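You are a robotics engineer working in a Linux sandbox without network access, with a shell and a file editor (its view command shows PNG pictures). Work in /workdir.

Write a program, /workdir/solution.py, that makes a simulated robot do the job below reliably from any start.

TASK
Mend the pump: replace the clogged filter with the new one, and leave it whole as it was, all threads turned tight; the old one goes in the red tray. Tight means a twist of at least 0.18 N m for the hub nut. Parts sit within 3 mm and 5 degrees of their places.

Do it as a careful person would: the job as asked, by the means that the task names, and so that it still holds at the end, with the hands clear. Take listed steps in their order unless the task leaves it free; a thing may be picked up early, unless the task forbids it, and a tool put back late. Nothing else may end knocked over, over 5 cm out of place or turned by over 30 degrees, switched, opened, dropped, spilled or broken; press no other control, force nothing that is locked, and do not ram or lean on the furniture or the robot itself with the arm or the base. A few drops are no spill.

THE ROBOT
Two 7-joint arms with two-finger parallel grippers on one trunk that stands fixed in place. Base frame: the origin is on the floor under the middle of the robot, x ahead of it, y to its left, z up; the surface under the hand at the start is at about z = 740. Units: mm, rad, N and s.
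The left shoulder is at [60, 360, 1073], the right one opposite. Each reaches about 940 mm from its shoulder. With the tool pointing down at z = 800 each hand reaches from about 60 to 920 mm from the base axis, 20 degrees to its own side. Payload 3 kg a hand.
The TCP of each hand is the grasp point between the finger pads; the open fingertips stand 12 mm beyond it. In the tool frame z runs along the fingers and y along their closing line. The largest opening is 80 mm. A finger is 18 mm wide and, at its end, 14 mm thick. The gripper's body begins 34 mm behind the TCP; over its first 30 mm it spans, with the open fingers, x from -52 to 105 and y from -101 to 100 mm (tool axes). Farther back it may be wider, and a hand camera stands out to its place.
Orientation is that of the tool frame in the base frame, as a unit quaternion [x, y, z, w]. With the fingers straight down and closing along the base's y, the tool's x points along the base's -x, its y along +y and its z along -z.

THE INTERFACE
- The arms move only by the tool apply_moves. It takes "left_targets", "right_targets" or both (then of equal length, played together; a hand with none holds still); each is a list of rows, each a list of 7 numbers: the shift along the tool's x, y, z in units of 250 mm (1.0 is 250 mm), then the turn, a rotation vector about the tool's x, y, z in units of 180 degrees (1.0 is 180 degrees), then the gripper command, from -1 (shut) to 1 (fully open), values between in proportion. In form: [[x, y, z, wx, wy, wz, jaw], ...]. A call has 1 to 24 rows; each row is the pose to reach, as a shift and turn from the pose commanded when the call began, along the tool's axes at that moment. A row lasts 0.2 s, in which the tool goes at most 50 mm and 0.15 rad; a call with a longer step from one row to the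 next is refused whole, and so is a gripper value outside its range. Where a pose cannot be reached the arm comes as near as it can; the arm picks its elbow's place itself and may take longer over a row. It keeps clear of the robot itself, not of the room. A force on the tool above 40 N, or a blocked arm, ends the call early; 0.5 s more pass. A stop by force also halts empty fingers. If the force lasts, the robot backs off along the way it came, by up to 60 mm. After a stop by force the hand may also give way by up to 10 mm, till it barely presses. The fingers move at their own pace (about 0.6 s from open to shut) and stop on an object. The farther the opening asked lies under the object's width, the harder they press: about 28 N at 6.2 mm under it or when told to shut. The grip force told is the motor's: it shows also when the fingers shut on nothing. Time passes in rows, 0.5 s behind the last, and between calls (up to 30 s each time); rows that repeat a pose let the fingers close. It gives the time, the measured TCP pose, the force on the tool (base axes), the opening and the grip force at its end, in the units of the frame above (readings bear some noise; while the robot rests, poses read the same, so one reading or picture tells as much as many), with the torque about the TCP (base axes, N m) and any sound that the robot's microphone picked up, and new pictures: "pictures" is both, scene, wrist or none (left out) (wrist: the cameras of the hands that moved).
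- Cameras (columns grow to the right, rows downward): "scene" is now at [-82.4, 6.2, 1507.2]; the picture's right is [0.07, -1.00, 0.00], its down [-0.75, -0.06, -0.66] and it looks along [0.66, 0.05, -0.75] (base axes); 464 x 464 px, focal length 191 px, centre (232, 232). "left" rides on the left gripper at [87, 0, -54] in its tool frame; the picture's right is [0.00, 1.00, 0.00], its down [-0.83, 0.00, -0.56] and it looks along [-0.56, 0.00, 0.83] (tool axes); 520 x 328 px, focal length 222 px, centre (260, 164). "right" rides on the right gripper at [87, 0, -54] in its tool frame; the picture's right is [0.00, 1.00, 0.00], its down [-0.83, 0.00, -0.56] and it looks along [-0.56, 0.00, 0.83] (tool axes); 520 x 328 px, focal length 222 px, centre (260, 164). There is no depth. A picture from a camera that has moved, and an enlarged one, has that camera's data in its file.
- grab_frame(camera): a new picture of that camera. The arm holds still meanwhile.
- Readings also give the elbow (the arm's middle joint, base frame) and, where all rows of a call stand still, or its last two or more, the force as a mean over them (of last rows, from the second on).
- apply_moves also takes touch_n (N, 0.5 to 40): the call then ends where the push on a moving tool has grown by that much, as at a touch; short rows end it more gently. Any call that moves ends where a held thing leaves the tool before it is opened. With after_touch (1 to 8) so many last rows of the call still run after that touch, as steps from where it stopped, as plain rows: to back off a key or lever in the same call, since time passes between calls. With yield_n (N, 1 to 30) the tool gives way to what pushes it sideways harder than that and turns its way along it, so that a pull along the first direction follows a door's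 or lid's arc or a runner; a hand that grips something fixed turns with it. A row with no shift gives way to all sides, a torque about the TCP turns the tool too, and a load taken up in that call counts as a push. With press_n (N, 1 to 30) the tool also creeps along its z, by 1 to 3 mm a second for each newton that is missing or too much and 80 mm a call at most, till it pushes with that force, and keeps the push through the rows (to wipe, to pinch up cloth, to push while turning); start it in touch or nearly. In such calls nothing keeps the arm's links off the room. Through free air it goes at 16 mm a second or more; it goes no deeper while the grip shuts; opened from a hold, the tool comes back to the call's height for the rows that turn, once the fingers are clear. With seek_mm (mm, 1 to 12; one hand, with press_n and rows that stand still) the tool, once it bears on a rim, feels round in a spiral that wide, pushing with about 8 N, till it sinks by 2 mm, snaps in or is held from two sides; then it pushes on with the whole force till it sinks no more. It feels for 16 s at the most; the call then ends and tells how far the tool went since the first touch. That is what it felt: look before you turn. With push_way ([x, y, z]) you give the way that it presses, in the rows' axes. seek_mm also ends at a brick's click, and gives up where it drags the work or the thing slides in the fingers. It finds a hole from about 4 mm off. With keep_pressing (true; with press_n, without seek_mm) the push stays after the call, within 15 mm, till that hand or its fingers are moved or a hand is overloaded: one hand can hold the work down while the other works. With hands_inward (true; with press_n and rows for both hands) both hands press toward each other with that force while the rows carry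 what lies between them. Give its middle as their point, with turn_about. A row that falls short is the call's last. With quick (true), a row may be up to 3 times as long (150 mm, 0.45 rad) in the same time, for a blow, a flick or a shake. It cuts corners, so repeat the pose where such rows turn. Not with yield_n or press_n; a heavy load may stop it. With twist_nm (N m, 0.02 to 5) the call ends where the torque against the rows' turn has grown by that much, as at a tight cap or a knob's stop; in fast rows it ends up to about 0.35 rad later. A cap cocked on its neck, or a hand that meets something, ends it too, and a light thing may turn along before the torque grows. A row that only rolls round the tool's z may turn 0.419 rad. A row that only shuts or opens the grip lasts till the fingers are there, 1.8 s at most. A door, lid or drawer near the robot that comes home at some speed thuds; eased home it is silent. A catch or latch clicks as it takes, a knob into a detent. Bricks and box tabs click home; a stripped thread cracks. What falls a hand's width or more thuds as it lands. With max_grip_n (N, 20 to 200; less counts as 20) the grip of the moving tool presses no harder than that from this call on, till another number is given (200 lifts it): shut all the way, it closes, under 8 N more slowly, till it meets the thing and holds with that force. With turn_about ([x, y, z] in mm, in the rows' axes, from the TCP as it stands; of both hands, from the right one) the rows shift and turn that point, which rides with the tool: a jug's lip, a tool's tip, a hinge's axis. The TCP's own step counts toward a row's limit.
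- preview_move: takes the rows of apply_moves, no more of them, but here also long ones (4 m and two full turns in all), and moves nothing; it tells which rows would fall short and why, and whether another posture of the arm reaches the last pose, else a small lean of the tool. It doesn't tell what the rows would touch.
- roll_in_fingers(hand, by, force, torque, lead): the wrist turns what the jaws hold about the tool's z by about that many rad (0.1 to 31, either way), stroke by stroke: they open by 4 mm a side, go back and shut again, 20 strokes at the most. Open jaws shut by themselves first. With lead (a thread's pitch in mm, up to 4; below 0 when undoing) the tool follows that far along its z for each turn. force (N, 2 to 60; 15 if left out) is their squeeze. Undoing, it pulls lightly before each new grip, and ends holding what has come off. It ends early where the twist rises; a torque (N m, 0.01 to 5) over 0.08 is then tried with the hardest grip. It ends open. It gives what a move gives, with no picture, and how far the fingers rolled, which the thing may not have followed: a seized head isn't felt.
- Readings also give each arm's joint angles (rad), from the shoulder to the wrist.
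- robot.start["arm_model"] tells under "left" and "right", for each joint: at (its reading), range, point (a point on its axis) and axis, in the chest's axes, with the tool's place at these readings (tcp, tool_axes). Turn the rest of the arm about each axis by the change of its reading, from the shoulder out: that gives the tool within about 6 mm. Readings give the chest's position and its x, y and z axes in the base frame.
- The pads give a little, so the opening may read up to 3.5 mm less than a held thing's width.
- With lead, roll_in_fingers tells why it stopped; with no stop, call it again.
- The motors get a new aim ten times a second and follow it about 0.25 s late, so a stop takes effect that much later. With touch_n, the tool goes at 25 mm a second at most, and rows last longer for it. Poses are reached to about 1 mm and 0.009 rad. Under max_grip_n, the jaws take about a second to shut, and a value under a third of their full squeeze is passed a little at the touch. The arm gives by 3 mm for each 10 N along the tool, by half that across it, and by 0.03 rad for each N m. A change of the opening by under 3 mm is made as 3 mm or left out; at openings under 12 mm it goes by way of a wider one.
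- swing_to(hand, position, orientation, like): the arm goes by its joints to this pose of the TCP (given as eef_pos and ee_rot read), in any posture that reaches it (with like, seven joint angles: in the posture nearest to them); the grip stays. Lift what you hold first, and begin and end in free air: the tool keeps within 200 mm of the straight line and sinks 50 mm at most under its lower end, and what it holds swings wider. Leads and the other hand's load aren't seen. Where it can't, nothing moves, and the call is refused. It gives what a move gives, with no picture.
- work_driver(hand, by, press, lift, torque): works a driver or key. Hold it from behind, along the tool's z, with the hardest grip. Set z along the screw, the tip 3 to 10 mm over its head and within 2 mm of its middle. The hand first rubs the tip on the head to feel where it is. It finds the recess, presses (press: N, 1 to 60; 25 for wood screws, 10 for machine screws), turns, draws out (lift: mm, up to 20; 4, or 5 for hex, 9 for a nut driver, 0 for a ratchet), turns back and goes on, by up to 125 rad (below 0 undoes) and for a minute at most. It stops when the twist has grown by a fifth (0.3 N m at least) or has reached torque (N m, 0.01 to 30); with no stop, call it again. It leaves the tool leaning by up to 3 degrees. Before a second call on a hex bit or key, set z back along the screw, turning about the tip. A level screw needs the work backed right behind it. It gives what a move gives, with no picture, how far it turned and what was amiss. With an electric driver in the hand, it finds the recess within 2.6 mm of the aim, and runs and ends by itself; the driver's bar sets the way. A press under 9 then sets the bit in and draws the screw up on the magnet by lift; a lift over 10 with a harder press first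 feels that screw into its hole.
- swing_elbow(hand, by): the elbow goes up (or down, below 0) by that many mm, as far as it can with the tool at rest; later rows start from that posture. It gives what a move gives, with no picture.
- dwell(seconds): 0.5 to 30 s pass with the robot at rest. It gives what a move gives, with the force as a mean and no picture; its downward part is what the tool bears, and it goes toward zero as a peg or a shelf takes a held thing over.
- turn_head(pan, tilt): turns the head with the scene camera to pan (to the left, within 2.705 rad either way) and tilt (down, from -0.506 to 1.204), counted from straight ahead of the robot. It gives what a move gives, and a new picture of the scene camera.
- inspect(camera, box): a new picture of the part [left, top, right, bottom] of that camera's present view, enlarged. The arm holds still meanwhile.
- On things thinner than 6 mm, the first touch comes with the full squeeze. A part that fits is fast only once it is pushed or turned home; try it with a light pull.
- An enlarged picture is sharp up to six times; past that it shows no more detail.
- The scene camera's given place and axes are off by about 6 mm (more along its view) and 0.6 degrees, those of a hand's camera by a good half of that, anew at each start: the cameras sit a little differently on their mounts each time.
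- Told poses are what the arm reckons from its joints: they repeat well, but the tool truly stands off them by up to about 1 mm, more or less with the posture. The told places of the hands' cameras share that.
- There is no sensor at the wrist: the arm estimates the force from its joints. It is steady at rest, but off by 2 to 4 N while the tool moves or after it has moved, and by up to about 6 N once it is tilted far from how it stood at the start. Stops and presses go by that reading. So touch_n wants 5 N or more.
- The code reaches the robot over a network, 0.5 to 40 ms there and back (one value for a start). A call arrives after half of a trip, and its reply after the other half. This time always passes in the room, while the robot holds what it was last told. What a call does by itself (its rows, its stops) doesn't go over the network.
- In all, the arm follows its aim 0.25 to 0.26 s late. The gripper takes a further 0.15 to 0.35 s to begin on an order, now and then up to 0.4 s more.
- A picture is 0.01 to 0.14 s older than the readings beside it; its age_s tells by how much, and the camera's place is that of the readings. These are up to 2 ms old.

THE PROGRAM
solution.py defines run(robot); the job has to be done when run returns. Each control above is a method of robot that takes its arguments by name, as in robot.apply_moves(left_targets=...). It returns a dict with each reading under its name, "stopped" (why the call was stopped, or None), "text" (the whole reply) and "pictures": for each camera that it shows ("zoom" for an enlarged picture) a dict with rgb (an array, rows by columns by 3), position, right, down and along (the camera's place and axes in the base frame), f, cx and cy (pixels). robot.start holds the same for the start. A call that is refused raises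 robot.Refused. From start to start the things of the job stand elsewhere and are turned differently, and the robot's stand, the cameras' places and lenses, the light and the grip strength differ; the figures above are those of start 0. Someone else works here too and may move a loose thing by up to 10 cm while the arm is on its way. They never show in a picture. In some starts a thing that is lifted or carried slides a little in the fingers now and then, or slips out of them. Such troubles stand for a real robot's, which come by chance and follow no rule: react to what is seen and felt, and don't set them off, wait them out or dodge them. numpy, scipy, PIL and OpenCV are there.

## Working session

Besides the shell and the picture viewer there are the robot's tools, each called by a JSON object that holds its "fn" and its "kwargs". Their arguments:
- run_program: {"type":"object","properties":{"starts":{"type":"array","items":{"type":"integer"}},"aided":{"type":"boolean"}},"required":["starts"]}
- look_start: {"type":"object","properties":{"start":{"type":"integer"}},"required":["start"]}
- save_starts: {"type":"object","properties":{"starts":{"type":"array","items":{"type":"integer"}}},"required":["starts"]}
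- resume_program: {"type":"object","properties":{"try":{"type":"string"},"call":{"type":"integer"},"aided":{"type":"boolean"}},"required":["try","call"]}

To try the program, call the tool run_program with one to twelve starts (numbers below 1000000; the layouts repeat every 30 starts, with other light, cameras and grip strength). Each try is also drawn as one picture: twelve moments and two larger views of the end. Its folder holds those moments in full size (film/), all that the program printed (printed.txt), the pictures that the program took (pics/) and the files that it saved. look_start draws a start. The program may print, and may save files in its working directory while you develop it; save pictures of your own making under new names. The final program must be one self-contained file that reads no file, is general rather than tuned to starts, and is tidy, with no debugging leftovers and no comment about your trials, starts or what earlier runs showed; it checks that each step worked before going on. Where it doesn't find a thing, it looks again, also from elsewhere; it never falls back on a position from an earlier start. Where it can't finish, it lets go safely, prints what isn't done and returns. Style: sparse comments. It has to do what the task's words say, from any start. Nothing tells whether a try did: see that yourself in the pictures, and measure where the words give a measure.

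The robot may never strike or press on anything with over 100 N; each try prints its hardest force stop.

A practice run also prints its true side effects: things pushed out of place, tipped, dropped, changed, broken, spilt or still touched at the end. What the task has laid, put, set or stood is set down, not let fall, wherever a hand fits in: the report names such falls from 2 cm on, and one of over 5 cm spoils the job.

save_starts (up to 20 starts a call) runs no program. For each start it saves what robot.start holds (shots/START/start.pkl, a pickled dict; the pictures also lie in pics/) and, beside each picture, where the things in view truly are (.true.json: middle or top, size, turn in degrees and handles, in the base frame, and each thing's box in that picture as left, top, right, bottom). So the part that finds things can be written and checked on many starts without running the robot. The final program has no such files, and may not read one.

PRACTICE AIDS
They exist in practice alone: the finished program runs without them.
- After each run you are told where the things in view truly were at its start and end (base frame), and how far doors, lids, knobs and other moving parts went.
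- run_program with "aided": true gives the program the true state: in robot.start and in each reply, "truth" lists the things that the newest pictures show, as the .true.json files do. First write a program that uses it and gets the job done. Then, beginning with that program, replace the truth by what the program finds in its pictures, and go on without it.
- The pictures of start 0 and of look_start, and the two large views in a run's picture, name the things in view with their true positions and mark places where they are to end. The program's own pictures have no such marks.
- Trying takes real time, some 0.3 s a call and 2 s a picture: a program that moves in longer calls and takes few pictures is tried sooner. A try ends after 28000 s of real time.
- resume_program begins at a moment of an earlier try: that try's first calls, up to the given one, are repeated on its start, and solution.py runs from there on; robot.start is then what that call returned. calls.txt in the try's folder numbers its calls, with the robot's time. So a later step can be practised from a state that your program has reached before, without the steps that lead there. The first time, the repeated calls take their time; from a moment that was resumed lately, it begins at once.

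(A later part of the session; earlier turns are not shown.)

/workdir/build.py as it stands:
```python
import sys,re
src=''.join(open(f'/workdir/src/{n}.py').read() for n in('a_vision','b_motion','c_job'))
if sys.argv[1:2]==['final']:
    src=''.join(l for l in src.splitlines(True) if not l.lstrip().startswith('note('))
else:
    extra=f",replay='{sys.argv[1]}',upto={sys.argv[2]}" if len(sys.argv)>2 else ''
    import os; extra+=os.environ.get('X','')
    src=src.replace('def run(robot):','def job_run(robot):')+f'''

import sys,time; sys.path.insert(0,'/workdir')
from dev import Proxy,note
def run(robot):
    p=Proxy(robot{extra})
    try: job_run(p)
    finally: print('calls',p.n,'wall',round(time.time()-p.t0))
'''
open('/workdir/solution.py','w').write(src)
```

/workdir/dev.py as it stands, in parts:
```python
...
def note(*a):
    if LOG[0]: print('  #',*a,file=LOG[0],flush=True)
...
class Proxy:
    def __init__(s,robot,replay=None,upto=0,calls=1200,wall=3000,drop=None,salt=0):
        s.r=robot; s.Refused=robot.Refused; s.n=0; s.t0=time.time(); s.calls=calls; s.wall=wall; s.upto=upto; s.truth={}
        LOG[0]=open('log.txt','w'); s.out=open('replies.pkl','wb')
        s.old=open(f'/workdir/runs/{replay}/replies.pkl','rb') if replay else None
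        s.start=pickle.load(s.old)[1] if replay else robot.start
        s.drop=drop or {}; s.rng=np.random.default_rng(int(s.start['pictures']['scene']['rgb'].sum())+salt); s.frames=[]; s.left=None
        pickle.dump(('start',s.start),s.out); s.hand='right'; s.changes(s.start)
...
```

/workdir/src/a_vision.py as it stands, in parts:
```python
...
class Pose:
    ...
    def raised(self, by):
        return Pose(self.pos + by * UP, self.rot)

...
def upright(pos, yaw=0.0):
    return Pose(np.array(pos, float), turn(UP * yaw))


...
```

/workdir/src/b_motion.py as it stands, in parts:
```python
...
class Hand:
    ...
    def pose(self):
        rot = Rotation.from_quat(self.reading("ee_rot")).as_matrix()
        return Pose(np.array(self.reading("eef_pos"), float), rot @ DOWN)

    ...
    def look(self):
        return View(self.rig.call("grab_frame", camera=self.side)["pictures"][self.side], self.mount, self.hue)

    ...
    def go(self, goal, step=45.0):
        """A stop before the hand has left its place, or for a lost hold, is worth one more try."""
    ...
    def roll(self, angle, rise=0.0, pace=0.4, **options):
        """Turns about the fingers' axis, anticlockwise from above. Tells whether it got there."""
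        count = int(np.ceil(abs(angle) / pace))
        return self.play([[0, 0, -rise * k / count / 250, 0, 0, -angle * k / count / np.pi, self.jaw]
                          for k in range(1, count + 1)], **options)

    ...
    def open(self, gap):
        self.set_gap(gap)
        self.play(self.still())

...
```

```bash
cd /workdir && cat src/a_vision.py
```

```text
"""Replace the dishwasher pump's clogged filter. Units: mm, rad, N."""
from contextlib import suppress
from dataclasses import dataclass, field
from functools import partial
from itertools import product

import cv2
import numpy as np
from scipy.ndimage import gaussian_filter1d
from scipy.spatial.transform import Rotation

UP = np.array([0.0, 0.0, 1.0])
DOWN = np.diag([-1.0, 1.0, -1.0])
TABLE = 740.0

# Heights over the pump's gasket.
FILTER_SEAT, COLLAR_TOP, SHOULDER, THREAD_START, STUD_TOP = -7.0, 27.0, 46.0, 53.5, 61.0
GASKET_HEIGHT = 61.0
PITCH = 1.25


def turn(vector):
    return Rotation.from_rotvec(vector).as_matrix()


def rotvec(matrix):
    return Rotation.from_matrix(matrix).as_rotvec()


def wrap(angle, period=2 * np.pi):
    return (angle + period / 2) % period - period / 2


def heading(angle):
    return np.array([np.cos(angle), np.sin(angle), 0.0])


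def lean(axis):
    """The shortest turn that takes the vertical to this axis."""
    across = np.cross(UP, axis)
    sine = np.linalg.norm(across)
    return turn(across * np.arctan2(sine, axis[2]) / max(sine, 1e-9))


def at_height(point, z):
    return np.array([point[0], point[1], z], float)


def flat_distance(a, b):
    return float(np.hypot(a[0] - b[0], a[1] - b[1]))


@dataclass
class Pose:
    pos: np.ndarray
    rot: np.ndarray = field(default_factory=lambda: np.eye(3))

    def __matmul__(self, other):
        return Pose(self.pos + self.rot @ other.pos, self.rot @ other.rot)

    def inverse(self):
        return Pose(-self.rot.T @ self.pos, self.rot.T)

    def nudged(self, change):
        return self @ Pose(change[:3], turn(change[3:]))

    def raised(self, by):
        return Pose(self.pos + by * UP, self.rot)

    def along(self, by):
        return Pose(self.pos + by * self.axis, self.rot)

    def pitched(self, by):
        return Pose(self.pos, self.rot @ turn((0, by, 0)))

    def turned_to(self, yaw):
        return Pose(self.pos, lean(self.axis) @ turn(UP * yaw))

    @property
    def axis(self):
        return self.rot[:, 2]

    @property
    def tilt(self):
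        return float(np.arccos(np.clip(self.rot[2, 2], -1, 1)))

    @property
    def yaw(self):
        level = lean(self.axis).T @ self.rot
        return float(np.arctan2(level[1, 0], level[0, 0]))


def upright(pos, yaw=0.0):
    return Pose(np.array(pos, float), turn(UP * yaw))


class View:
    """A picture; mount is its camera's error in its own axes, and hue the wood's as that camera sees it."""

    def __init__(self, picture, mount=np.zeros(6), hue=None):
        self.rgb = picture["rgb"].astype(np.float32)
        axes = np.array([picture["right"], picture["down"], picture["along"]], float).T
        self.camera = Pose(np.array(picture["position"], float), axes).nudged(mount)
        self.focal = picture["f"]
        self.middle = np.array([picture["cx"], picture["cy"]]) - 0.5
        self.hue = self.table_hue() if hue is None else hue

    def pixels(self, points):
        local = (points - self.camera.pos) @ self.camera.rot
        return local[..., :2] / np.maximum(local[..., 2:], 1e-3) * self.focal + self.middle

    def colours(self, points):
        """The colours seen at a grid of points; NaN outside the picture."""
        pixels = np.clip(self.pixels(points), -9, 9999).astype(np.float32)
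        return cv2.remap(self.rgb, pixels, None, cv2.INTER_LINEAR, borderValue=(np.nan,) * 3)

    def table_hue(self):
        """The commonest warm hue on the table."""
        x, y = np.mgrid[300:800:12.0, -500:500:12.0]
        logs = np.log(self.colours(np.stack([x, y, np.full_like(x, TABLE)], -1)) + 4).reshape(-1, 3)
        hues = (logs - logs.mean(1, keepdims=True))[np.nan_to_num(logs[:, 0] - logs[:, 2]) > 0.16]
        if not len(hues):
            return np.array([0.24, 0.04, -0.28])
        alike = np.linalg.norm(hues[::5, None] - hues, axis=-1) < 0.07
        return hues[alike[alike.sum(1).argmax()]].mean(0)

    def wood(self):
        """The table's log colour in this picture."""
        logs = np.log(self.rgb[::4, ::4].reshape(-1, 3) + 4)
        light = logs.mean(1)
        wooden = np.linalg.norm(logs - light[:, None] - self.hue, axis=1) < 0.08
        return self.hue + np.percentile(light[wooden] if wooden.sum() > 50 else light, 60)


class Plan:
    """A view laid onto a level plane, as log colour against the table's wood."""

    def __init__(self, view, middle, reach, z, step=2.0):
        self.step = step
        ticks = np.arange(-reach, reach + step, step)
        x, y = np.meshgrid(middle[0] + ticks, middle[1] + ticks, indexing="ij")
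        self.points = np.stack([x, y, np.full_like(x, z)], -1)
        logs = np.log(view.colours(self.points) + 4)
        self.seen = np.isfinite(logs).all(-1)
        self.tint = np.where(self.seen[..., None], logs - view.wood(), 0).astype(np.float32)

    def likeness(self, tint, spread):
        """How near the colours are to this one; spread is for brightness and for hue."""
        off = self.tint - np.float32(tint)
        light = off.mean(-1)
        hue = np.linalg.norm(off - light[..., None], axis=-1)
        return np.exp(-0.5 * ((light / spread[0]) ** 2 + (hue / spread[1]) ** 2)) * self.seen

    def bare(self):
        return self.likeness((0, 0, 0), (0.25, 0.09)) > 0.3

    def distances(self, point):
        return np.linalg.norm(self.points[..., :2] - point[:2], axis=-1)

    def stencil(self, reach):
        ticks = np.arange(-np.ceil(reach / self.step), np.ceil(reach / self.step) + 1) * self.step
        return np.meshgrid(ticks, ticks, indexing="ij")

    @staticmethod
    def contrast(image, inside, outside):
        kernel = inside / max(inside.sum(), 1) - outside / max(outside.sum(), 1)
        return cv2.filter2D(image.astype(np.float32), -1, kernel.astype(np.float32),
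                            borderType=cv2.BORDER_CONSTANT)

    def round_score(self, image, high, low):
        """How far one ring stands out from another, in most directions."""
        x, y = self.stencil(max(high + low))
        radius = np.hypot(x, y)
        sector = np.floor(np.arctan2(y, x) / (np.pi / 4)) % 8
        scores = [self.contrast(image, (sector == k) & (radius >= high[0]) & (radius <= high[1]),
                                (sector == k) & (radius >= low[0]) & (radius <= low[1]))
                  for k in range(8)]
        return np.sort(scores, axis=0)[1:6].mean(0)

    def peaks(self, score, least, count):
        score = score.copy()
        found = []
        for _ in range(count):
            cell = np.unravel_index(score.argmax(), score.shape)
            if score[cell] < least:
                break
            found.append(self.points[cell])
            score[self.distances(self.points[cell]) < 30] = -1
        return found


@dataclass
class Outline:
    """A wall's ground plan between two heights; its tone (RGB weights) rises along the normals."""
    points: np.ndarray
    normals: np.ndarray
    low: float
    high: float
    tone: tuple = None


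def circle(radius, low, high, tone, count=72):
    normals = np.array([heading(a)[:2] for a in np.arange(count) * 2 * np.pi / count])
    return Outline(normals * radius, normals, low, high, tone)


def blade(tone):
    along = np.arange(28.0, 136.0, 4.0)
    side = np.column_stack([along, 17.3 - 0.0443 * along])
    signs = [(1, 1), (1, -1), (-1, 1), (-1, -1)]
    return Outline(np.vstack([side * s for s in signs]),
                   np.vstack([np.tile((0.0, s[1]), (len(side), 1)) for s in signs]), 1.4, 12.3, tone)


LIGHTER, DARKER, WARMER = (0.34, 0.33, 0.33), (-0.34, -0.33, -0.33), (0.7, 0.0, -0.7)


@dataclass(frozen=True, eq=False)
class Part:
    """A part's frame lies in the middle of its underside, with z along its bore.

    From afar, it shows as a ring of its tint at the height of its face, beside a ring of another colour.
    It is gripped across its width, with the TCP at the height hold. It looks the same after a turn by period.
    """
    name: str
    outlines: tuple
    tint: tuple
    spread: tuple
    rings: tuple
    face: float
    height: float = 0.0
    width: float = 0.0
    hold: float = 0.0
    period: float = 0.0


PUMP = Part("pump", (circle(78.8, 0, 0, LIGHTER, 120), circle(72.3, 0, 0, DARKER, 120)),
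            (), (), ((65, 70.5), (73.5, 78)), 0.0)
NUT = Part("hub nut", (circle(16.1, 3.5, 19, LIGHTER), circle(4.2, 19, 19, LIGHTER, 24)),
           (-1.2, -1.05, -0.77), (0.45, 0.25), ((7, 15), (22, 30)), 11.0, 19.0, 33.0, 14.0)
UPENDED_NUT = (circle(16.1, 0, 15.5, LIGHTER), NUT.outlines[1])
ARM = Part("spray arm", (blade(WARMER), circle(8.6, 19, 19, LIGHTER, 48), circle(20.9, 0, 19, WARMER, 48)),
           (-0.72, -0.37, 0.09), (0.4, 0.2), ((11, 19), (1, 7)), 19.0, 19.0, 42.0, 14.0, np.pi)
NEW = Part("new filter", (circle(61.3, 1, 4, (0, 0, -1), 96), circle(13.6, 31, 31, LIGHTER, 48)),
           (-0.1, 0.1, 0.45), (0.4, 0.2), ((34, 58), (66, 75)), 3.0, 31.0, 41.0, 28.0, np.pi / 3)
OLD = Part("clogged filter", (circle(61.3, 1, 4, None, 96), circle(13.6, 31, 31, LIGHTER, 48)),
           (-0.6, -0.68, -0.78), (0.35, 0.15), ((34, 58), (66, 75)), 3.0, 31.0, 41.0, 28.0)


def trace(view, outline, pose, window):
    """Looks across an outline for its edge. Gives rows of: ray (3), point (2), normal (2), height."""
    eye = (pose.inverse() @ view.camera).pos
    facing = ((eye[:2] - outline.points) * outline.normals).sum(1) > 0
    heights = np.where(facing, outline.low, outline.high)
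    pixel = np.linalg.norm(eye) / view.focal
    step = pixel / 4
    half = int(window / step) + 6
    base = np.column_stack([outline.points, heights]) @ pose.rot.T + pose.pos
    across = outline.normals @ pose.rot[:, :2].T * step
    colours = view.colours(base[:, None] + across[:, None] * np.arange(-half, half + 1)[:, None])
    seen = np.isfinite(colours).all((1, 2))
    slopes = gaussian_filter1d(np.nan_to_num(colours), 2.5, axis=1, order=1, mode="nearest") * 4
    slopes = slopes @ outline.tone if outline.tone else np.linalg.norm(slopes, axis=-1) / 1.7
    peak = (slopes * (1 - 0.5 * np.linspace(-1, 1, 2 * half + 1) ** 2))[:, 2:-2].argmax(1) + 2
    rows = np.arange(len(peak))
    peak += np.sign(slopes[rows, peak + 1] - slopes[rows, peak - 1]).astype(int) * (
        np.maximum(slopes[rows, peak + 1], slopes[rows, peak - 1]) > slopes[rows, peak])
    before, top, after = (slopes[rows, peak + k] for k in (-1, 0, 1))
    shift = np.clip(0.5 * (after - before) / np.maximum(2 * top - before - after, 1e-6), -1, 1)
    rays = (base + across * (peak + shift - half)[:, None] - view.camera.pos) @ view.camera.rot
    marks = np.column_stack([rays, outline.points, outline.normals, heights])
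    return marks[seen & (top > 3.5)], int(seen.sum())


def misfit(marks, camera, pose):
    eye = pose.inverse() @ camera
    rays = marks[:, :3] @ eye.rot.T
    hits = eye.pos[:2] + rays[:, :2] * ((marks[:, 7] - eye.pos[2]) / rays[:, 2])[:, None]
    return ((hits - marks[:, 3:5]) * marks[:, 5:7]).sum(1)


def fit(views, outlines, guess, play, mount_play=(0,) * 6, windows=(6, 4, 2.5, 1.5), sightings=None):
    """Fits a pose, and the camera's mount if that has play, to the edges in the views.

    The edges are first sought at each view's own sighting, if there are any.
    Gives the pose, the mount's change and, for each outline, the share of it that was found.
    """
    scale = np.array([*play, *mount_play], float)
    free = np.flatnonzero(scale)
    cameras = [view.camera for view in views]
    state = np.zeros(12)

    def misfits(at):
        pose = guess.nudged(at[:6] * scale[:6])
        eyes = [camera.nudged(at[6:] * scale[6:]) for camera in cameras]
        return [misfit(marks, eyes[i], pose) for i, marks, _ in traced]

    for window in windows:
        for view, camera in zip(views, cameras):
            view.camera = camera.nudged(state[6:] * scale[6:])
        poses = sightings or [guess.nudged(state[:6] * scale[:6])] * len(views)
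        traced = [(i, *trace(view, outline, poses[i], 2.5 if sightings else window))
                  for outline in outlines for i, view in enumerate(views)]
        sightings = None
        for softness in (window / 2, window / 4, window / 4, window / 5):
            errors = np.concatenate(misfits(state))
            slopes = np.column_stack([(np.concatenate(misfits(state + 1e-3 * np.eye(12)[k])) - errors) / 1e-3
                                      for k in free])
            weighted = slopes.T / (1 + (errors / softness) ** 2) ** 2
            state[free] -= np.linalg.solve(weighted @ slopes + np.eye(len(free)), weighted @ errors + state[free])
    for view, camera in zip(views, cameras):
        view.camera = camera
    tolerance = max(0.7, 0.9 * np.linalg.norm(cameras[0].pos - guess.pos) / views[0].focal)
    near = np.reshape([(abs(e) < tolerance).sum() for e in misfits(state)], (len(outlines), -1)).sum(1)
    seen = np.reshape([count for _, _, count in traced], (len(outlines), -1)).sum(1)
    return guess.nudged(state[:6] * scale[:6]), state[6:] * scale[6:], near / np.maximum(seen, 20)


def with_ribs(view, pose):
    """The filter's pose with its x along a rib; the ribs are warmer than its bluish plate."""
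    eye = (pose.inverse() @ view.camera).pos
    angles = np.arctan2(eye[1], eye[0]) + np.radians(np.arange(-90, 90, 0.5))
    spokes = np.array([heading(a) for a in angles])
    points = spokes[:, None] * np.arange(30.0, 53.0, 0.5)[:, None] + 3.5 * UP
    warmth = np.nan_to_num(view.colours(points @ pose.rot.T + pose.pos)).mean(1) @ WARMER
    lines = (gaussian_filter1d(warmth, 3) - gaussian_filter1d(warmth, 12)).reshape(3, -1).mean(0)
    return pose.nudged(np.array([0, 0, 0, 0, 0, wrap(angles[lines.argmax()], np.pi / 3)]))


def blue(tint):
    """Tells the spray arm's colour from grey."""
    return tint[..., 2] - tint[..., 0] > 0.64


def with_blades(view, pose):
    """The spray arm's pose with its x along the blades."""
    angles = np.radians(np.arange(180.0))
    spokes = np.array([heading(a) for a in angles])
    points = spokes[:, None] * np.r_[-130:-40:3.0, 40:130:3.0][:, None] + 10 * UP
    logs = np.log(view.colours(points @ pose.rot.T + pose.pos) + 4) - view.wood()
    seen = np.isfinite(logs).all(-1)
    score = gaussian_filter1d(blue(np.nan_to_num(logs)).sum(1) / np.maximum(seen.sum(1), 10), 4, mode="wrap")
    return pose.nudged(np.array([0, 0, 0, 0, 0, wrap(angles[score.argmax()], np.pi)]))


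def spot(view, part, middle, reach, foot, count=4):
    """Rough poses of things that look like the part, with its underside at this height."""
    plan = Plan(view, middle, reach + 80, foot + part.face)
    image = plan.likeness(part.tint, part.spread) if part.tint else plan.tint.mean(-1)
    score = np.where(plan.distances(middle) < reach, plan.round_score(image, *part.rings), -1)
    return [upright(at_height(point, foot)) for point in plan.peaks(score, 0.15, count)]


def recognise(view, part, guess, loose=False, least=0.5):
    """The part's exact pose near the guess, or None; a loose part may lie aslant and at another height."""
    if part is ARM:
        guess = with_blades(view, guess)
    play = (8, 8, 6 * loose, 0.15 * loose, 0.15 * loose, 0.1 * (part is ARM))
    pose, _, shares = fit([view], part.outlines, guess, play, windows=(8, 6, 4, 2.5, 1.5))
    if shares[:2].min() < least:
        return None
    return with_ribs(view, pose) if part is NEW else pose


def sight_pump(view, middle, reach):
    """The pump's pose as an uncalibrated camera sees it, or None."""
    guesses = [guess for foot in TABLE + GASKET_HEIGHT + np.arange(-24, 25, 6)
               for guess in spot(view, PUMP, middle, reach, foot, 1)]
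    fits = [fit([view], PUMP.outlines, guess, (8, 8, 6, 0.01, 0.01, 0)) for guess in guesses]
    pose, _, shares = max(fits, key=lambda entry: entry[2].min(), default=(None, None, [0]))
    return pose if min(shares) > 0.45 else None


def measure_pump(views, near):
    """The pump's pose and the error of the camera's mount, from views on several sides; or None."""
    seen = [(view, sight_pump(view, near, 45)) for view in views]
    seen = [pair for pair in seen if pair[1]]
    if len(seen) < 4:
        return None
    views, sightings = zip(*seen)
    pump, change, shares = fit(views, PUMP.outlines, upright(at_height(near, TABLE + GASKET_HEIGHT)),
                               (10, 10, 0.7, 0, 0, 0), (3, 3, 6, 0.007, 0.007, 0.007), (30, 4, 2.5, 1.5), sightings)
    note("measure", len(seen), pump.pos, change * [1, 1, 1, 100, 100, 100], shares)
    return (pump, change) if shares.min() > 0.55 else None


def on_spindle(view, part, guess):
    """The pose of a part whose bore is round the spindle, or None."""
    if part is ARM:
        guess = with_blades(view, guess)
    outlines = part.outlines[:1] + part.outlines[2:]
    pose, _, shares = fit([view], outlines, guess, (0.3, 0.3, 6, 0.02, 0.02, 0.1 * (part is ARM)))
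    note("spindle", part.name, pose.pos, shares)
    if shares[0] < 0.4:
        return None
    return with_ribs(view, pose) if part is NEW else pose


def in_fingers(view, part, tool, held):
    """The part's pose in the tool, or None; small changes are within the error of the fit."""
    play = (3, 1.5, 3, 0.02, 0.1, 0.05 * (part is ARM))
    slides = [(0, 0, 0)] + [(x, z, pitch) for x in (0, -5, 5) for z in (0, -6) for pitch in (0, -0.2, 0.2, -0.45, 0.45)]
    fits = []
    for x, z, pitch in slides:
        guess = tool @ Pose(np.array([x, 0, z], float), turn((0, pitch, 0))) @ held
        if part is ARM:
            guess = with_blades(view, guess)
        pose, _, shares = fit([view], part.outlines, guess, play, windows=(5, 3, 2, 1.2))
        fits.append((min(shares[0] / 0.5, shares[1] / 0.7), pose))
        if fits[0][0] > 1:
            break
    quality, pose = max(fits, key=lambda entry: entry[0])
    if quality < 0.7:
        return None
    seen = tool.inverse() @ (with_ribs(view, pose) if part is NEW else pose)
    change = held.inverse() @ seen
    same = np.hypot(*change.pos[:2]) < 1.2 and abs(change.pos[2]) < 1.8 and max(change.tilt, abs(change.yaw)) < 0.03
    return held if same else seen


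def dark_lumps(view, near, reach, z):
    """The middles, at this height, of the dark grey patches near a point that are about as large as the nut."""
    plan = Plan(view, near, reach + 45, z, 1.0)
    dark = (plan.tint.mean(-1) < -0.55) & (plan.tint[..., 2] - plan.tint[..., 0] > 0.25)
    _, _, stats, centres = cv2.connectedComponentsWithStats(np.uint8(dark))
    middles = [plan.points[0, 0] + (row, column, 0)
               for (column, row), area in zip(centres[1:], stats[1:, cv2.CC_STAT_AREA]) if 450 < area < 2100]
    return [middle for middle in middles if flat_distance(middle, near) < reach]


def lie_of_nut(view, near):
    """The pose of a nut that stands near this point on either face, or lies with a face to the camera; or None."""
    eye = view.camera.pos - near
    level = [heading(np.arctan2(eye[1], eye[0]) + aside) for aside in (-0.6, -0.3, 0, 0.3, 0.6)]
    fits = []
    for size, axes in ((NUT.height, [UP]), (NUT.width, level)):
        for middle, axis in product(dark_lumps(view, near, 25, TABLE + size / 2), axes):
            guess = Pose(middle, lean(axis)).along(-NUT.height / 2)
            for outlines, flip in ((NUT.outlines, upright((0, 0, 0))), (UPENDED_NUT, Pose(NUT.height * UP, DOWN))):
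                pose, _, shares = fit([view], outlines, guess, (3, 3, 3, 0.1, 0.1, 0))
                fits.append((shares.min(), pose @ flip))
    quality, pose = max(fits, key=lambda entry: entry[0], default=(0, None))
    note("lie", round(quality, 2), pose and pose.pos, pose and round(np.degrees(pose.tilt)), np.sort([entry[0] for entry in fits])[::-1][:6])
    return pose if quality > 0.62 else None


def blue_bar(view, middle, reach):
    """The pose of a long patch with the spray arm's colour, and the patch's points in that frame; or Nones."""
    plan = Plan(view, middle, reach + 150, TABLE + ARM.width / 2, 1.0)
    _, labels, stats, _ = cv2.connectedComponentsWithStats(np.uint8(blue(plan.tint)))
    for label in 1 + np.flatnonzero(stats[1:, cv2.CC_STAT_AREA] > 1200):
        points = plan.points[labels == label]
        x, y, *through = cv2.fitLine(np.float32(points[:, :2]), cv2.DIST_WELSCH, 8, 0.01, 0.001).ravel()
        bar = upright(at_height(through, points[0, 2]), np.arctan2(y, x))
        points = (points - bar.pos) @ bar.rot
        length, width, _ = np.ptp(points, axis=0)
        if flat_distance(bar.pos, middle) < reach and 150 < length < 380 and width < 70:
            return bar, points
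    return None, None


def arm_on_edge(view, near):
    """The pose of a spray arm that stands on its edge under the camera, or None. The hub juts out of its top."""
    bar, points = blue_bar(view, near, 80)
    if bar is None or np.percentile(abs(points[:, 1]), 75) > 7.5:
        return None
    side = np.sign((points[:, 1] ** 5).sum())
    hub = points[np.argsort(-side * points[:, 1])[:100]]
    note("edge", bar.pos, np.percentile(abs(points[:, 1]), 75), np.sort(points[:, 1])[[50, -50]], np.median(hub, axis=0))
    return bar.nudged(np.array([np.median(hub[:, 0]), -7 * side, 0, -side * np.pi / 2, 0, 0]))


def spot_tray(view, middle, reach):
    """The middle of the red tray, or None; a part of it may be hidden."""
    plan = Plan(view, middle, reach + 130, TABLE + 22, 3.0)
    red = plan.tint[..., 0] - plan.tint[..., 1] > 0.45
    image = red.astype(float) - plan.bare()
    x, y = plan.stencil(145)
    scores = []
    for angle in np.radians(np.arange(0, 90, 5)):
        out = np.maximum(abs(x * np.cos(angle) + y * np.sin(angle)), abs(y * np.cos(angle) - x * np.sin(angle)))
        scores.append(plan.contrast(image, (out > 62) & (out < 85), (out > 85) & (out < 105)))
    score = np.where(plan.distances(middle) < reach, np.max(scores, axis=0), -1)
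    found = plan.peaks(score, 0.7, 1)
    return at_height(found[0], TABLE) if found else None


def off_pump(points, pump):
    """How far points lie, seen from above, from the pump, whose motor and blades run along its x."""
    x, y, _ = np.moveaxis(abs((points - pump.pos) @ pump.rot), -1, 0)
    return np.minimum(np.hypot(x, y) - 85, np.hypot(np.maximum(x - 125, 0), y) - 30)


def bare_place(view, pump, shoulder, length, margin, taken):
    """The best pose on bare table for a thing of this length, with about this margin round it; or None."""
    plan = Plan(view, pump.pos, 600, TABLE, 4.0)
    bare = cv2.morphologyEx(plan.bare().astype(np.uint8), cv2.MORPH_CLOSE, np.ones((2, 2), np.uint8))
    away, reach = off_pump(plan.points, pump), plan.distances(shoulder)
    bare[away < 0] = 0
    for point in taken:
        bare[plan.distances(point) < 30] = 0
    room = cv2.distanceTransform(bare, cv2.DIST_L2, 5) * plan.step
    ahead, side = plan.points[..., 0], plan.points[..., 1] * np.sign(shoulder[1])
    allowed = (reach > 310) & (reach < 740) & (ahead < pump.pos[0]) & (side > -180) & (side < 490)
    cost = 0.08 * away + 0.8 * np.maximum(350 - reach, 0) + 0.1 * np.maximum(-side, 0)

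    def least_along(image, span, yaw):
        x, y = plan.stencil(span / 2)
        line = (abs(y * np.cos(yaw) - x * np.sin(yaw)) < plan.step) & (np.hypot(x, y) <= span / 2)
        return cv2.erode(image, line.astype(np.uint8))

    options = []
    for yaw in np.radians(np.arange(0, 180, 15)):
        for_part = least_along(room, length, yaw)
        for_gripper = least_along(away, 130, yaw + np.pi / 2) - 45
        score = np.minimum(for_part, margin) + 0.5 * np.minimum(for_gripper, 110) - cost
        score[~allowed | (for_part < 0.58 * margin) | (for_gripper < 15)] = -np.inf
        cell = np.unravel_index(score.argmax(), score.shape)
        options.append((score[cell], yaw, cell))
    score, yaw, cell = max(options)
    return upright(plan.points[cell], yaw) if np.isfinite(score) else None
```

```bash
cd /workdir && cat e2.py mkexp.py sm.sh lg.sh tw.py; ls runs | tail -30
```

```text
ORIGIN='033_start35'
def exp(job,robot):
    h=job.right; h.pump=upright((526,-96,801),np.radians(-68))
    h.jaw=(NUT.width+13)/40-1
    h.shut(NUT.width)
    for k in range(30):
        h.roll(-0.04); note('twist',k,h.twist,job.rig.readings.get('heard'))
    h.open(50); note('free',h.twist)
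    h.go(h.pose.raised(60)); h.look()
# python3 mkexp.py exp.py : solution.py = src + an experiment's exp(job, robot)
import sys
src=''.join(open(f'/workdir/src/{n}.py').read() for n in('a_vision','b_motion','c_job'))
src=src.replace('def run(robot):','def job_run(robot):')+'\n\n'+open(sys.argv[1]).read()+'''

import sys,time,pickle; sys.path.insert(0,'/workdir')
from dev import Proxy,note
def run(robot):
    p=Proxy(robot)
    first=pickle.load(open('/workdir/runs/'+ORIGIN+'/replies.pkl','rb'))[1]
    p.start={**first,**p.start,'pictures':first['pictures']}
    try: exp(Job(p),p)
    finally: print('calls',p.n,'wall',round(time.time()-p.t0))
'''
open('/workdir/solution.py','w').write(src)
#!/bin/bash
# summary of the notable lines of runs
for d in "$@"; do echo "== $d: $(head -c 150 runs/$d/printed.txt | head -n 1)"; grep -E "# (SLIP|SEEK|PARKED|IN TRAY|SEATED|TIGHT|pressed|pull|measure)|# load.*(False|None)|# (pump|pick.*|grip.*) None|passed i|blocked|out of reach" runs/$d/log.txt | sed 's/array//g; s/np.float64//g; s/  */ /g' | cut -c1-${W:-130}; done
#!/bin/bash
# lg.sh RUN FROM N
awk -v a="^$2 " '$0~a{f=1} f' runs/$1/log.txt | sed 's/q3,7 [^F]*F/F/; s/array//g; s/  */ /g; s/Tz [^ ]* //; s/{.touch_n.: \([0-9.]*\)}/t\1/; s/stopped in row/STOP/' | cut -c1-${W:-140} | head -n $3
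import sys,glob,re
for d in sorted(sum((glob.glob('runs/'+a) for a in sys.argv[1:]),[])):
    L=open(d+'/log.txt').read().split('\n')
    T=[i for i,l in enumerate(L) if '# TIGHT' in l]
    if not T: continue
    s=max(i for i,l in enumerate(L[:T[-1]]) if '# twist 0 ' in l)
    o=[];ny=py=None;n0=p0=None
    for i,l in enumerate(L[:T[-1]+1]):
        if 'TRUE' in l:
            m=re.search(r'N\[\S+ y(\S+)',l); ny=int(m[1]) if m else ny
            m=re.search(r'P\[\S+ y(\S+)',l); py=int(m[1]) if m else py
        if i==s-2: n0,p0=ny,py
        if i>=s and '# twist' in l and n0 is not None: o.append(f"{float(l.split()[3]):.2f}/{(n0-ny+180)%360-180}/{p0-py}")
    print(d[5:],' '.join(o[-8:]),'drop',L[T[-1]].split()[-1])
023_start21
024_start21
025_start21
026_start0
026_start2
026_start23
026_start24
026_start26
026_start28
026_start29
026_start3
027_start24
028_start24
029_start31
029_start32
029_start33
029_start34
029_start35
029_start36
029_start37
029_start38
029_start39
029_start40
029_start41
029_start42
030_start39
031_start35
032_start31
033_start35
034_start35
```

```bash
cd /workdir && sed -i "s/s.rng=np.random.default_rng(int(s.start\['pictures'\]\['scene'\]\['rgb'\].sum())+salt)/s.rng=np.random.default_rng(int(sum(p['rgb'].sum() for k,p in s.start.get('pictures',{}).items() if k=='scene'))+salt)/" dev.py && grep -n "s.rng=" dev.py | cut -c1-200; tail -n 22 runs/026_start26/log.txt | cut -c1-220; tail -n 8 runs/026_start26/calls.txt | cut -c1-200; grep -m3 "# pump\|# blades\|# measure" runs/026_start26/log.txt
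```

```text
13:        s.drop=drop or {}; s.rng=np.random.default_rng(int(sum(p['rgb'].sum() for k,p in s.start.get('pictures',{}).items() if k=='scene'))+salt); s.frames=[]; s.left=None
252 412.7 screw_on>tighten>roll r 1  [566.6, 53.6, 860.7] q3,7 0.065 -1.431 F [4.4, 1.7, 1.1] Tz 0.2 g 30.4 
  TRUE P[573,35,801] y-72 t0 f740 N[567,54,857] y14 t0 f847
  # twist 2 0.17 0.03 30.4
253 413.4 screw_on>tighten>roll r 1  [566.6, 53.6, 860.7] q3,7 0.058 -1.395 F [5.6, 0.3, 1.1] Tz 0.41 g 30.4 
  TRUE N[567,54,857] y11 t0 f847
  # twist 3 0.38 0.03 30.4
254 414.1 screw_on>tighten>roll r 1  [566.6, 53.6, 860.7] q3,7 0.052 -1.356 F [3.4, -1.3, 2.9] Tz 0.39 g 30.4 
  TRUE F[567,53,809] y-11 t0 f794 N[567,54,857] y9 t0 f847
  # twist 4 0.36 0.03 30.4
255 414.9 screw_on>tighten>roll r 1  [566.6, 53.5, 860.7] q3,7 0.045 -1.325 F [4.7, 1.2, 1.4] Tz 0.5 g 30.4 
  TRUE F[567,53,810] y-12 t0 f794 N[567,53,857] y7 t0 f847
  # twist 5 0.47 0.03 30.4
256 416.0 screw_on>tighten>open r 1  [566.1, 53.4, 861.1] q3,7 0.042 -1.309 F [1.0, -0.2, 0.7] Tz -0.18 g 46.3 
  # TIGHT [0.17 0.38 0.36 0.47] 0.68
257 417.2 fit_nut>let_go>open r 1  [566.1, 53.5, 861.1] q3,7 0.042 -1.307 F [1.0, -0.2, 0.7] Tz -0.17 g 49.4 
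258 418.4 fit_nut>let_go>go r 3  [565.4, 53.3, 905.7] q3,7 0.051 -1.307 F [-0.1, -1.5, 0.2] Tz -0.06 g 49.4 
259 421.1 look_at_pump>travel>go r 11  [567.3, 53.9, 896.3] q3,7 -0.188 -0.075 F [1.0, 1.0, 1.3] Tz 0.06 g 80.1 
260 grab_frame right seated>look_at_pump>look
  # pump [566.64  53.68 801.09]
  # spindle hub nut [566.67  53.62 846.81] [0.62]
  # SEATED hub nut (array([ 0.03, -0.06, -0.28]), array([ 0.1, -0. ]))
261 424.2 rest>travel>go r 12  [482.8, -401.1, 1039.0] q3,7 -0.545 0.079 F [0.7, -0.6, 1.0] Tz -0.02 g 80.1 
254 414.1 s apply_moves
255 414.9 s apply_moves
256 416.0 s apply_moves
257 417.2 s apply_moves
258 418.4 s apply_moves
259 421.1 s apply_moves
260 421.1 s grab_frame
261 424.2 s apply_moves
  # measure 5 [567.17  53.49 801.09] [ 4.11  0.6  -2.03 -0.17  0.51 -0.04] [0.77 0.71]
  # blades -70.79847400988446
  # pump [567.14  53.47 801.09]
```

```bash
cd /workdir && cat > e2.py <<'EOF'
ORIGIN='026_start26'
def exp(job,robot):
    h=job.right; h.pump=upright((566.6,53.6,801),np.radians(-71))
    h.jaw=-1.0
    for k in range(30):
        h.roll(-0.04); note('twist',k,h.twist,[ (a,b) for a,b in job.rig.readings.items() if 'heard' in a or 'sound' in a])
    h.open(50); note('free',h.twist)
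    h.go(h.pose.raised(60)); h.look()
EOF
python3 mkexp.py e2.py && echo ok
```

```text
ok
```

{"fn": "resume_program", "kwargs": {"try": "026_start26", "call": 255, "aided": true}}

```text
start 26: the program ran to its end; ended at 439 s after 33 calls; force stops 1, the hardest at 40 N; side effects: none; picture: runs/035_start26/film.png
truly, at the start (base frame, mm): dishwasher pump middle [574.0, 35.0, 801.0], turned -71.0 degrees; new filter middle [592.0, 380.0, 763.0], turned -2.0 degrees; blue spray arm middle [567.0, 53.0, 838.0], turned -71.0 degrees; hub nut middle [567.0, 53.0, 857.0], turned -71.0 degrees; clogged filter middle [567.0, 53.0, 809.0], turned -71.0 degrees; dwp scrap top [665.0, -271.0, 744.0], turned -119.0 degrees; spare part board middle [542.0, 331.0, 744.0], turned -92.0 degrees; red tray middle [665.0, -271.0, 752.0], turned -119.0 degrees; pump leaflet middle [921.0, 104.0, 873.0], turned -82.0 degrees
truly, at the end (base frame, mm): dishwasher pump middle [569.0, 34.0, 801.0], turned -82.0 degrees; new filter middle [566.0, 52.0, 810.0], turned -21.0 degrees; blue spray arm middle [566.0, 53.0, 838.0], turned -81.0 degrees; hub nut middle [566.0, 53.0, 857.0], turned -17.0 degrees; clogged filter middle [667.0, -271.0, 759.0], turned -102.0 degrees; dwp scrap top [665.0, -271.0, 744.0], turned -119.0 degrees; spare part board middle [542.0, 331.0, 744.0], turned -92.0 degrees; pump leaflet middle [921.0, 104.0, 873.0], turned -82.0 degrees; red tray middle [665.0, -271.0, 752.0], turned -119.0 degrees
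calls 33 wall 85
```

```bash
cd /workdir && grep -E "twist|TRUE|free" runs/035_start26/log.txt | cut -c1-120 | paste - - | head -40; grep -v "^  " runs/035_start26/log.txt | tail -n 8 | cut -c1-200
```

```text
  TRUE P[573,35,801] y-72 t0 f740 F[567,53,810] y-12 t0 f794 A[567,54,838] y-71 t0 f828 N[567,53,857] y7 t0 f847 O[667,-	  TRUE A[567,53,838] y-72 t0 f828 N[567,53,857] y5 t0 f847
  # twist 0 0.35 []	  TRUE P[572,35,801] y-73 t0 f740 F[567,52,809] y-12 t0 f794 N[567,53,857] y2 t0 f847
  # twist 1 0.42 []	  TRUE P[572,34,801] y-73 t0 f740 F[567,52,809] y-13 t0 f794 N[567,53,857] y0 t0 f847
  # twist 2 0.76 []	  TRUE F[567,52,810] y-13 t0 f794 A[567,53,838] y-73 t0 f828 N[567,53,857] y-2 t0 f847
  # twist 3 0.82 []	  TRUE P[572,35,801] y-74 t0 f740 F[567,52,809] y-13 t0 f794 N[567,53,857] y-4 t0 f847
  # twist 4 0.74 []	  TRUE P[572,34,801] y-74 t0 f740 F[567,52,810] y-14 t0 f794 A[567,53,838] y-74 t0 f828 N[567,53,857] y-6 t0 f847
  # twist 5 0.65 []	  TRUE P[572,34,801] y-75 t0 f740
  # twist 6 0.49 []	  TRUE N[567,53,857] y-7 t0 f847
  # twist 7 0.64 []	  # twist 8 0.55 []
  # twist 9 0.59 []	  # twist 10 0.67 []
  # twist 11 0.54 []	  # twist 12 0.69 []
  TRUE N[567,53,857] y-8 t0 f847	  # twist 13 0.51 []
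  TRUE F[567,52,809] y-14 t0 f794	  # twist 14 0.41 []
  TRUE F[567,52,810] y-14 t0 f794	  # twist 15 0.25 []
  # twist 16 0.16 []	  # twist 17 0.17 []
  # twist 18 -0.01 []	  # twist 19 0.22 []
  TRUE F[567,52,809] y-14 t0 f794	  # twist 20 0.06 []
  # twist 21 0.03 []	  TRUE F[567,52,810] y-14 t0 f794
  # twist 22 -0.04 []	  TRUE F[567,52,809] y-14 t0 f794
  # twist 23 0.37 []	  TRUE F[567,52,810] y-15 t0 f794
  # twist 24 0.73 []	  TRUE P[571,34,801] y-76 t0 f740 F[566,52,810] y-16 t0 f794 A[567,53,838] y-76 t0 f828 N[566,52,857] y-10 t0 f847
  # twist 25 0.82 []	  TRUE P[570,34,801] y-78 t0 f740 F[566,52,809] y-17 t0 f794 A[566,53,838] y-77 t0 f828 N[566,53,857] y-12 t0 f847
  # twist 26 0.5 []	  TRUE P[569,34,801] y-79 t0 f740 F[566,53,810] y-19 t0 f794 A[566,53,838] y-78 t0 f828 N[566,53,857] y-14 t0 f847
  # twist 27 0.44 []	  TRUE P[569,34,801] y-80 t0 f740 F[566,52,810] y-20 t0 f794 A[566,53,838] y-80 t0 f828 N[566,53,857] y-16 t0 f847
  # twist 28 0.59 []	  TRUE P[569,34,801] y-81 t0 f740 F[566,52,810] y-21 t0 f794 A[566,53,838] y-81 t0 f828 N[566,53,857] y-17 t0 f847
  # twist 29 0.79 []	  TRUE P[569,34,801] y-82 t0 f740
  # free -0.19	
26 434.1 exp>roll r 1  [566.5, 52.6, 860.7] q3,7 -0.127 -0.374 F [1.9, -0.8, 1.2] Tz 0.82 g 29.9 
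27 434.8 exp>roll r 1  [566.4, 53.0, 860.7] q3,7 -0.134 -0.333 F [2.3, -3.1, 2.6] Tz 0.5 g 30.2 
28 435.7 exp>roll r 1  [566.1, 53.4, 860.7] q3,7 -0.14 -0.298 F [1.1, -1.8, 1.9] Tz 0.44 g 30.2 
29 436.4 exp>roll r 1  [566.2, 53.1, 860.7] q3,7 -0.147 -0.265 F [2.1, -1.7, 0.6] Tz 0.59 g 30.2 
30 437.1 exp>roll r 1  [566.4, 53.3, 860.8] q3,7 -0.152 -0.229 F [1.7, -1.9, 1.3] Tz 0.79 g 30.2 
31 438.3 exp>open r 1  [566.3, 53.3, 860.7] q3,7 -0.157 -0.204 F [0.3, -1.0, 0.1] Tz -0.19 g 50.2 
32 439.4 exp>go r 3  [566.3, 53.3, 921.3] q3,7 -0.192 -0.204 F [0.3, -0.6, 1.0] Tz -0.05 g 50.2 
33 grab_frame right exp>look
```

```bash
cd /workdir && cp -r src keep/src_035 && python3 build.py
```

```text
(no output)
```

{"fn": "run_program", "kwargs": {"starts": [43,44,45,46,47,48,49,50], "aided": true}}

```text
start 43: the program ran to its end; ended at 417 s after 262 calls; force stops 0; side effects: none; picture: runs/036_start43/film.png
truly, at the start (base frame, mm): dishwasher pump middle [558.0, 60.0, 801.0], turned -126.0 degrees; new filter middle [515.0, 400.0, 763.0], turned 120.0 degrees; blue spray arm middle [569.0, 76.0, 838.0], turned -126.0 degrees; hub nut middle [569.0, 76.0, 857.0], turned -126.0 degrees; clogged filter middle [569.0, 76.0, 809.0], turned -126.0 degrees; dwp scrap top [570.0, -272.0, 744.0], turned -95.0 degrees; red tray middle [570.0, -272.0, 752.0], turned -95.0 degrees; spare part board middle [562.0, 404.0, 744.0], turned -73.0 degrees; pump leaflet middle [845.0, 150.0, 873.0], turned -84.0 degrees
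truly, at the end (base frame, mm): dishwasher pump middle [558.0, 60.0, 801.0], turned -127.0 degrees; new filter middle [569.0, 75.0, 810.0], turned 113.0 degrees; blue spray arm middle [568.0, 75.0, 838.0], turned -127.0 degrees; hub nut middle [569.0, 75.0, 857.0], turned 56.0 degrees; clogged filter middle [571.0, -270.0, 759.0], turned -157.0 degrees; dwp scrap top [570.0, -272.0, 744.0], turned -95.0 degrees; spare part board middle [562.0, 404.0, 744.0], turned -73.0 degrees; red tray middle [570.0, -272.0, 752.0], turned -95.0 degrees
The pump is mended.
calls 262 wall 682

start 44: the program ran to its end; ended at 411 s after 260 calls; force stops 0; side effects: none; picture: runs/036_start44/film.png
truly, at the start (base frame, mm): dishwasher pump middle [577.0, 4.0, 801.0], turned -147.0 degrees; new filter middle [628.0, 348.0, 763.0], turned -35.0 degrees; blue spray arm middle [593.0, 15.0, 838.0], turned -147.0 degrees; hub nut middle [593.0, 15.0, 857.0], turned -147.0 degrees; clogged filter middle [593.0, 15.0, 809.0], turned -147.0 degrees; dwp scrap top [527.0, -267.0, 744.0], turned -109.0 degrees; red tray middle [527.0, -267.0, 752.0], turned -109.0 degrees; spare part board middle [548.0, 286.0, 744.0], turned -93.0 degrees; pump leaflet middle [870.0, -17.0, 873.0], turned -90.0 degrees
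truly, at the end (base frame, mm): dishwasher pump middle [578.0, 5.0, 801.0], turned -147.0 degrees; new filter middle [594.0, 14.0, 810.0], turned -86.0 degrees; blue spray arm middle [593.0, 15.0, 838.0], turned -148.0 degrees; hub nut middle [594.0, 15.0, 857.0], turned 51.0 degrees; clogged filter middle [529.0, -266.0, 759.0], turned -175.0 degrees; dwp scrap top [527.0, -267.0, 744.0], turned -109.0 degrees; red tray middle [527.0, -267.0, 752.0], turned -109.0 degrees; spare part board middle [548.0, 286.0, 744.0], turned -93.0 degrees; kitchen scale middle [570.0, 755.0, 889.0], turned 90.0 degrees
The pump is mended.
calls 260 wall 647

start 45: the program ran to its end; ended at 405 s after 257 calls; force stops 0; side effects: none; picture: runs/036_start45/film.png
truly, at the start (base frame, mm): dishwasher pump middle [493.0, -46.0, 801.0], turned -72.0 degrees; new filter middle [547.0, 333.0, 763.0], turned -64.0 degrees; blue spray arm middle [487.0, -27.0, 838.0], turned -72.0 degrees; hub nut middle [487.0, -27.0, 857.0], turned -72.0 degrees; clogged filter middle [487.0, -27.0, 809.0], turned -72.0 degrees; dwp scrap top [495.0, -355.0, 744.0], turned -91.0 degrees; spare part board middle [570.0, 268.0, 744.0], turned -107.0 degrees; red tray middle [495.0, -355.0, 752.0], turned -91.0 degrees; pump leaflet middle [846.0, 64.0, 873.0], turned -93.0 degrees
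truly, at the end (base frame, mm): dishwasher pump middle [492.0, -45.0, 801.0], turned -72.0 degrees; new filter middle [487.0, -28.0, 810.0], turned -72.0 degrees; blue spray arm middle [487.0, -27.0, 838.0], turned -72.0 degrees; hub nut middle [487.0, -27.0, 857.0], turned 127.0 degrees; clogged filter middle [496.0, -353.0, 759.0], turned -109.0 degrees; dwp scrap top [495.0, -355.0, 744.0], turned -91.0 degrees; red tray middle [495.0, -355.0, 752.0], turned -91.0 degrees; spare part board middle [570.0, 268.0, 744.0], turned -107.0 degrees; kitchen scale middle [570.0, 755.0, 889.0], turned 90.0 degrees
The pump is mended.
calls 257 wall 642

start 46: the program ran to its end; ended at 412 s after 262 calls; force stops 0; side effects: none; picture: runs/036_start46/film.png
truly, at the start (base frame, mm): dishwasher pump middle [589.0, -14.0, 801.0], turned -121.0 degrees; new filter middle [631.0, 234.0, 763.0], turned -173.0 degrees; blue spray arm middle [599.0, 3.0, 838.0], turned -121.0 degrees; hub nut middle [599.0, 3.0, 857.0], turned -121.0 degrees; clogged filter middle [599.0, 3.0, 809.0], turned -121.0 degrees; dwp scrap top [580.0, -334.0, 744.0], turned -56.0 degrees; red tray middle [580.0, -334.0, 752.0], turned -56.0 degrees; spare part board middle [588.0, 322.0, 744.0], turned -102.0 degrees; pump leaflet middle [862.0, 138.0, 873.0], turned -90.0 degrees
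truly, at the end (base frame, mm): dishwasher pump middle [589.0, -14.0, 801.0], turned -121.0 degrees; new filter middle [599.0, 3.0, 810.0], turned 178.0 degrees; blue spray arm middle [599.0, 3.0, 838.0], turned -121.0 degrees; hub nut middle [599.0, 3.0, 857.0], turned 51.0 degrees; clogged filter middle [582.0, -335.0, 759.0], turned -151.0 degrees; dwp scrap top [580.0, -334.0, 744.0], turned -56.0 degrees; red tray middle [580.0, -334.0, 752.0], turned -56.0 degrees; spare part board middle [588.0, 322.0, 744.0], turned -102.0 degrees; kitchen scale middle [570.0, 805.0, 889.0], turned 90.0 degrees
The pump is mended.
calls 262 wall 692

start 47: the program ran to its end; ended at 416 s after 280 calls; force stops 0; side effects: none; picture: runs/036_start47/film.png
truly, at the start (base frame, mm): dishwasher pump middle [635.0, 24.0, 801.0], turned -116.0 degrees; new filter middle [619.0, 309.0, 763.0], turned 20.0 degrees; blue spray arm middle [644.0, 41.0, 838.0], turned -116.0 degrees; hub nut middle [644.0, 41.0, 857.0], turned -116.0 degrees; clogged filter middle [644.0, 41.0, 809.0], turned -116.0 degrees; dwp scrap top [542.0, -307.0, 744.0], turned -52.0 degrees; spare part board middle [561.0, 296.0, 744.0], turned -96.0 degrees; red tray middle [542.0, -307.0, 752.0], turned -52.0 degrees
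truly, at the end (base frame, mm): dishwasher pump middle [635.0, 24.0, 801.0], turned -116.0 degrees; new filter middle [644.0, 41.0, 810.0], turned 5.0 degrees; blue spray arm middle [644.0, 41.0, 838.0], turned -116.0 degrees; hub nut middle [644.0, 41.0, 857.0], turned 88.0 degrees; clogged filter middle [545.0, -303.0, 759.0], turned -144.0 degrees; dwp scrap top [542.0, -307.0, 744.0], turned -52.0 degrees; red tray middle [542.0, -307.0, 752.0], turned -52.0 degrees; spare part board middle [561.0, 296.0, 744.0], turned -96.0 degrees
The pump is mended.
calls 280 wall 670

start 48: the program ran to its end; ended at 416 s after 276 calls; force stops 0; side effects: none; picture: runs/036_start48/film.png
truly, at the start (base frame, mm): dishwasher pump middle [608.0, -41.0, 801.0], turned -94.0 degrees; new filter middle [536.0, 330.0, 763.0], turned 117.0 degrees; blue spray arm middle [609.0, -22.0, 838.0], turned -94.0 degrees; hub nut middle [609.0, -22.0, 857.0], turned -94.0 degrees; clogged filter middle [609.0, -22.0, 809.0], turned -94.0 degrees; dwp scrap top [638.0, -331.0, 744.0], turned -88.0 degrees; spare part board middle [604.0, 324.0, 744.0], turned -60.0 degrees; red tray middle [638.0, -331.0, 752.0], turned -88.0 degrees; pump leaflet middle [870.0, 42.0, 873.0], turned -103.0 degrees
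truly, at the end (base frame, mm): dishwasher pump middle [608.0, -41.0, 801.0], turned -94.0 degrees; new filter middle [610.0, -22.0, 810.0], turned 86.0 degrees; blue spray arm middle [610.0, -22.0, 838.0], turned -94.0 degrees; hub nut middle [609.0, -22.0, 857.0], turned 107.0 degrees; clogged filter middle [639.0, -330.0, 759.0], turned -123.0 degrees; dwp scrap top [638.0, -331.0, 744.0], turned -88.0 degrees; spare part board middle [604.0, 324.0, 744.0], turned -60.0 degrees; red tray middle [638.0, -331.0, 752.0], turned -88.0 degrees
The pump is mended.
calls 276 wall 591

start 49: the program ran to its end; ended at 430 s after 279 calls; force stops 1, the hardest at 40 N; side effects: none; picture: runs/036_start49/film.png
truly, at the start (base frame, mm): dishwasher pump middle [681.0, -1.0, 801.0], turned -112.0 degrees; new filter middle [576.0, 255.0, 760.0], turned 10.0 degrees; blue spray arm middle [688.0, 17.0, 838.0], turned -112.0 degrees; hub nut middle [688.0, 17.0, 857.0], turned -112.0 degrees; clogged filter middle [688.0, 17.0, 809.0], turned -112.0 degrees; dwp scrap top [671.0, -347.0, 744.0], turned -103.0 degrees; spare part board middle [691.0, 275.0, 744.0], turned -80.0 degrees; red tray middle [671.0, -347.0, 752.0], turned -103.0 degrees
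truly, at the end (base frame, mm): dishwasher pump middle [680.0, -1.0, 801.0], turned -112.0 degrees; new filter middle [688.0, 16.0, 810.0], turned 8.0 degrees; blue spray arm middle [688.0, 17.0, 838.0], turned -113.0 degrees; hub nut middle [688.0, 17.0, 857.0], turned 125.0 degrees; clogged filter middle [673.0, -346.0, 759.0], turned -139.0 degrees; dwp scrap top [671.0, -347.0, 744.0], turned -103.0 degrees; red tray middle [671.0, -347.0, 752.0], turned -103.0 degrees; spare part board middle [691.0, 275.0, 744.0], turned -80.0 degrees; kitchen scale middle [670.0, 755.0, 889.0], turned 90.0 degrees
The pump is mended.
calls 279 wall 696

start 50: the program ran to its end; ended at 417 s after 261 calls; force stops 0; side effects: none; picture: runs/036_start50/film.png
truly, at the start (base frame, mm): dishwasher pump middle [515.0, -93.0, 801.0], turned -118.0 degrees; new filter middle [687.0, 180.0, 763.0], turned 140.0 degrees; blue spray arm middle [525.0, -76.0, 838.0], turned -118.0 degrees; hub nut middle [525.0, -76.0, 857.0], turned -118.0 degrees; clogged filter middle [525.0, -76.0, 809.0], turned -118.0 degrees; dwp scrap top [632.0, -351.0, 744.0], turned -87.0 degrees; red tray middle [632.0, -351.0, 752.0], turned -87.0 degrees; spare part board middle [623.0, 203.0, 744.0], turned -112.0 degrees; pump leaflet middle [915.0, -21.0, 873.0], turned -98.0 degrees
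truly, at the end (base frame, mm): dishwasher pump middle [515.0, -92.0, 801.0], turned -118.0 degrees; new filter middle [525.0, -76.0, 810.0], turned 122.0 degrees; blue spray arm middle [524.0, -76.0, 838.0], turned -118.0 degrees; hub nut middle [524.0, -76.0, 857.0], turned 77.0 degrees; clogged filter middle [635.0, -350.0, 759.0], turned -148.0 degrees; dwp scrap top [632.0, -351.0, 744.0], turned -87.0 degrees; red tray middle [632.0, -351.0, 752.0], turned -87.0 degrees; kitchen scale middle [620.0, 705.0, 889.0], turned 90.0 degrees; spare part board middle [623.0, 203.0, 744.0], turned -112.0 degrees
The pump is mended.
calls 261 wall 676
```

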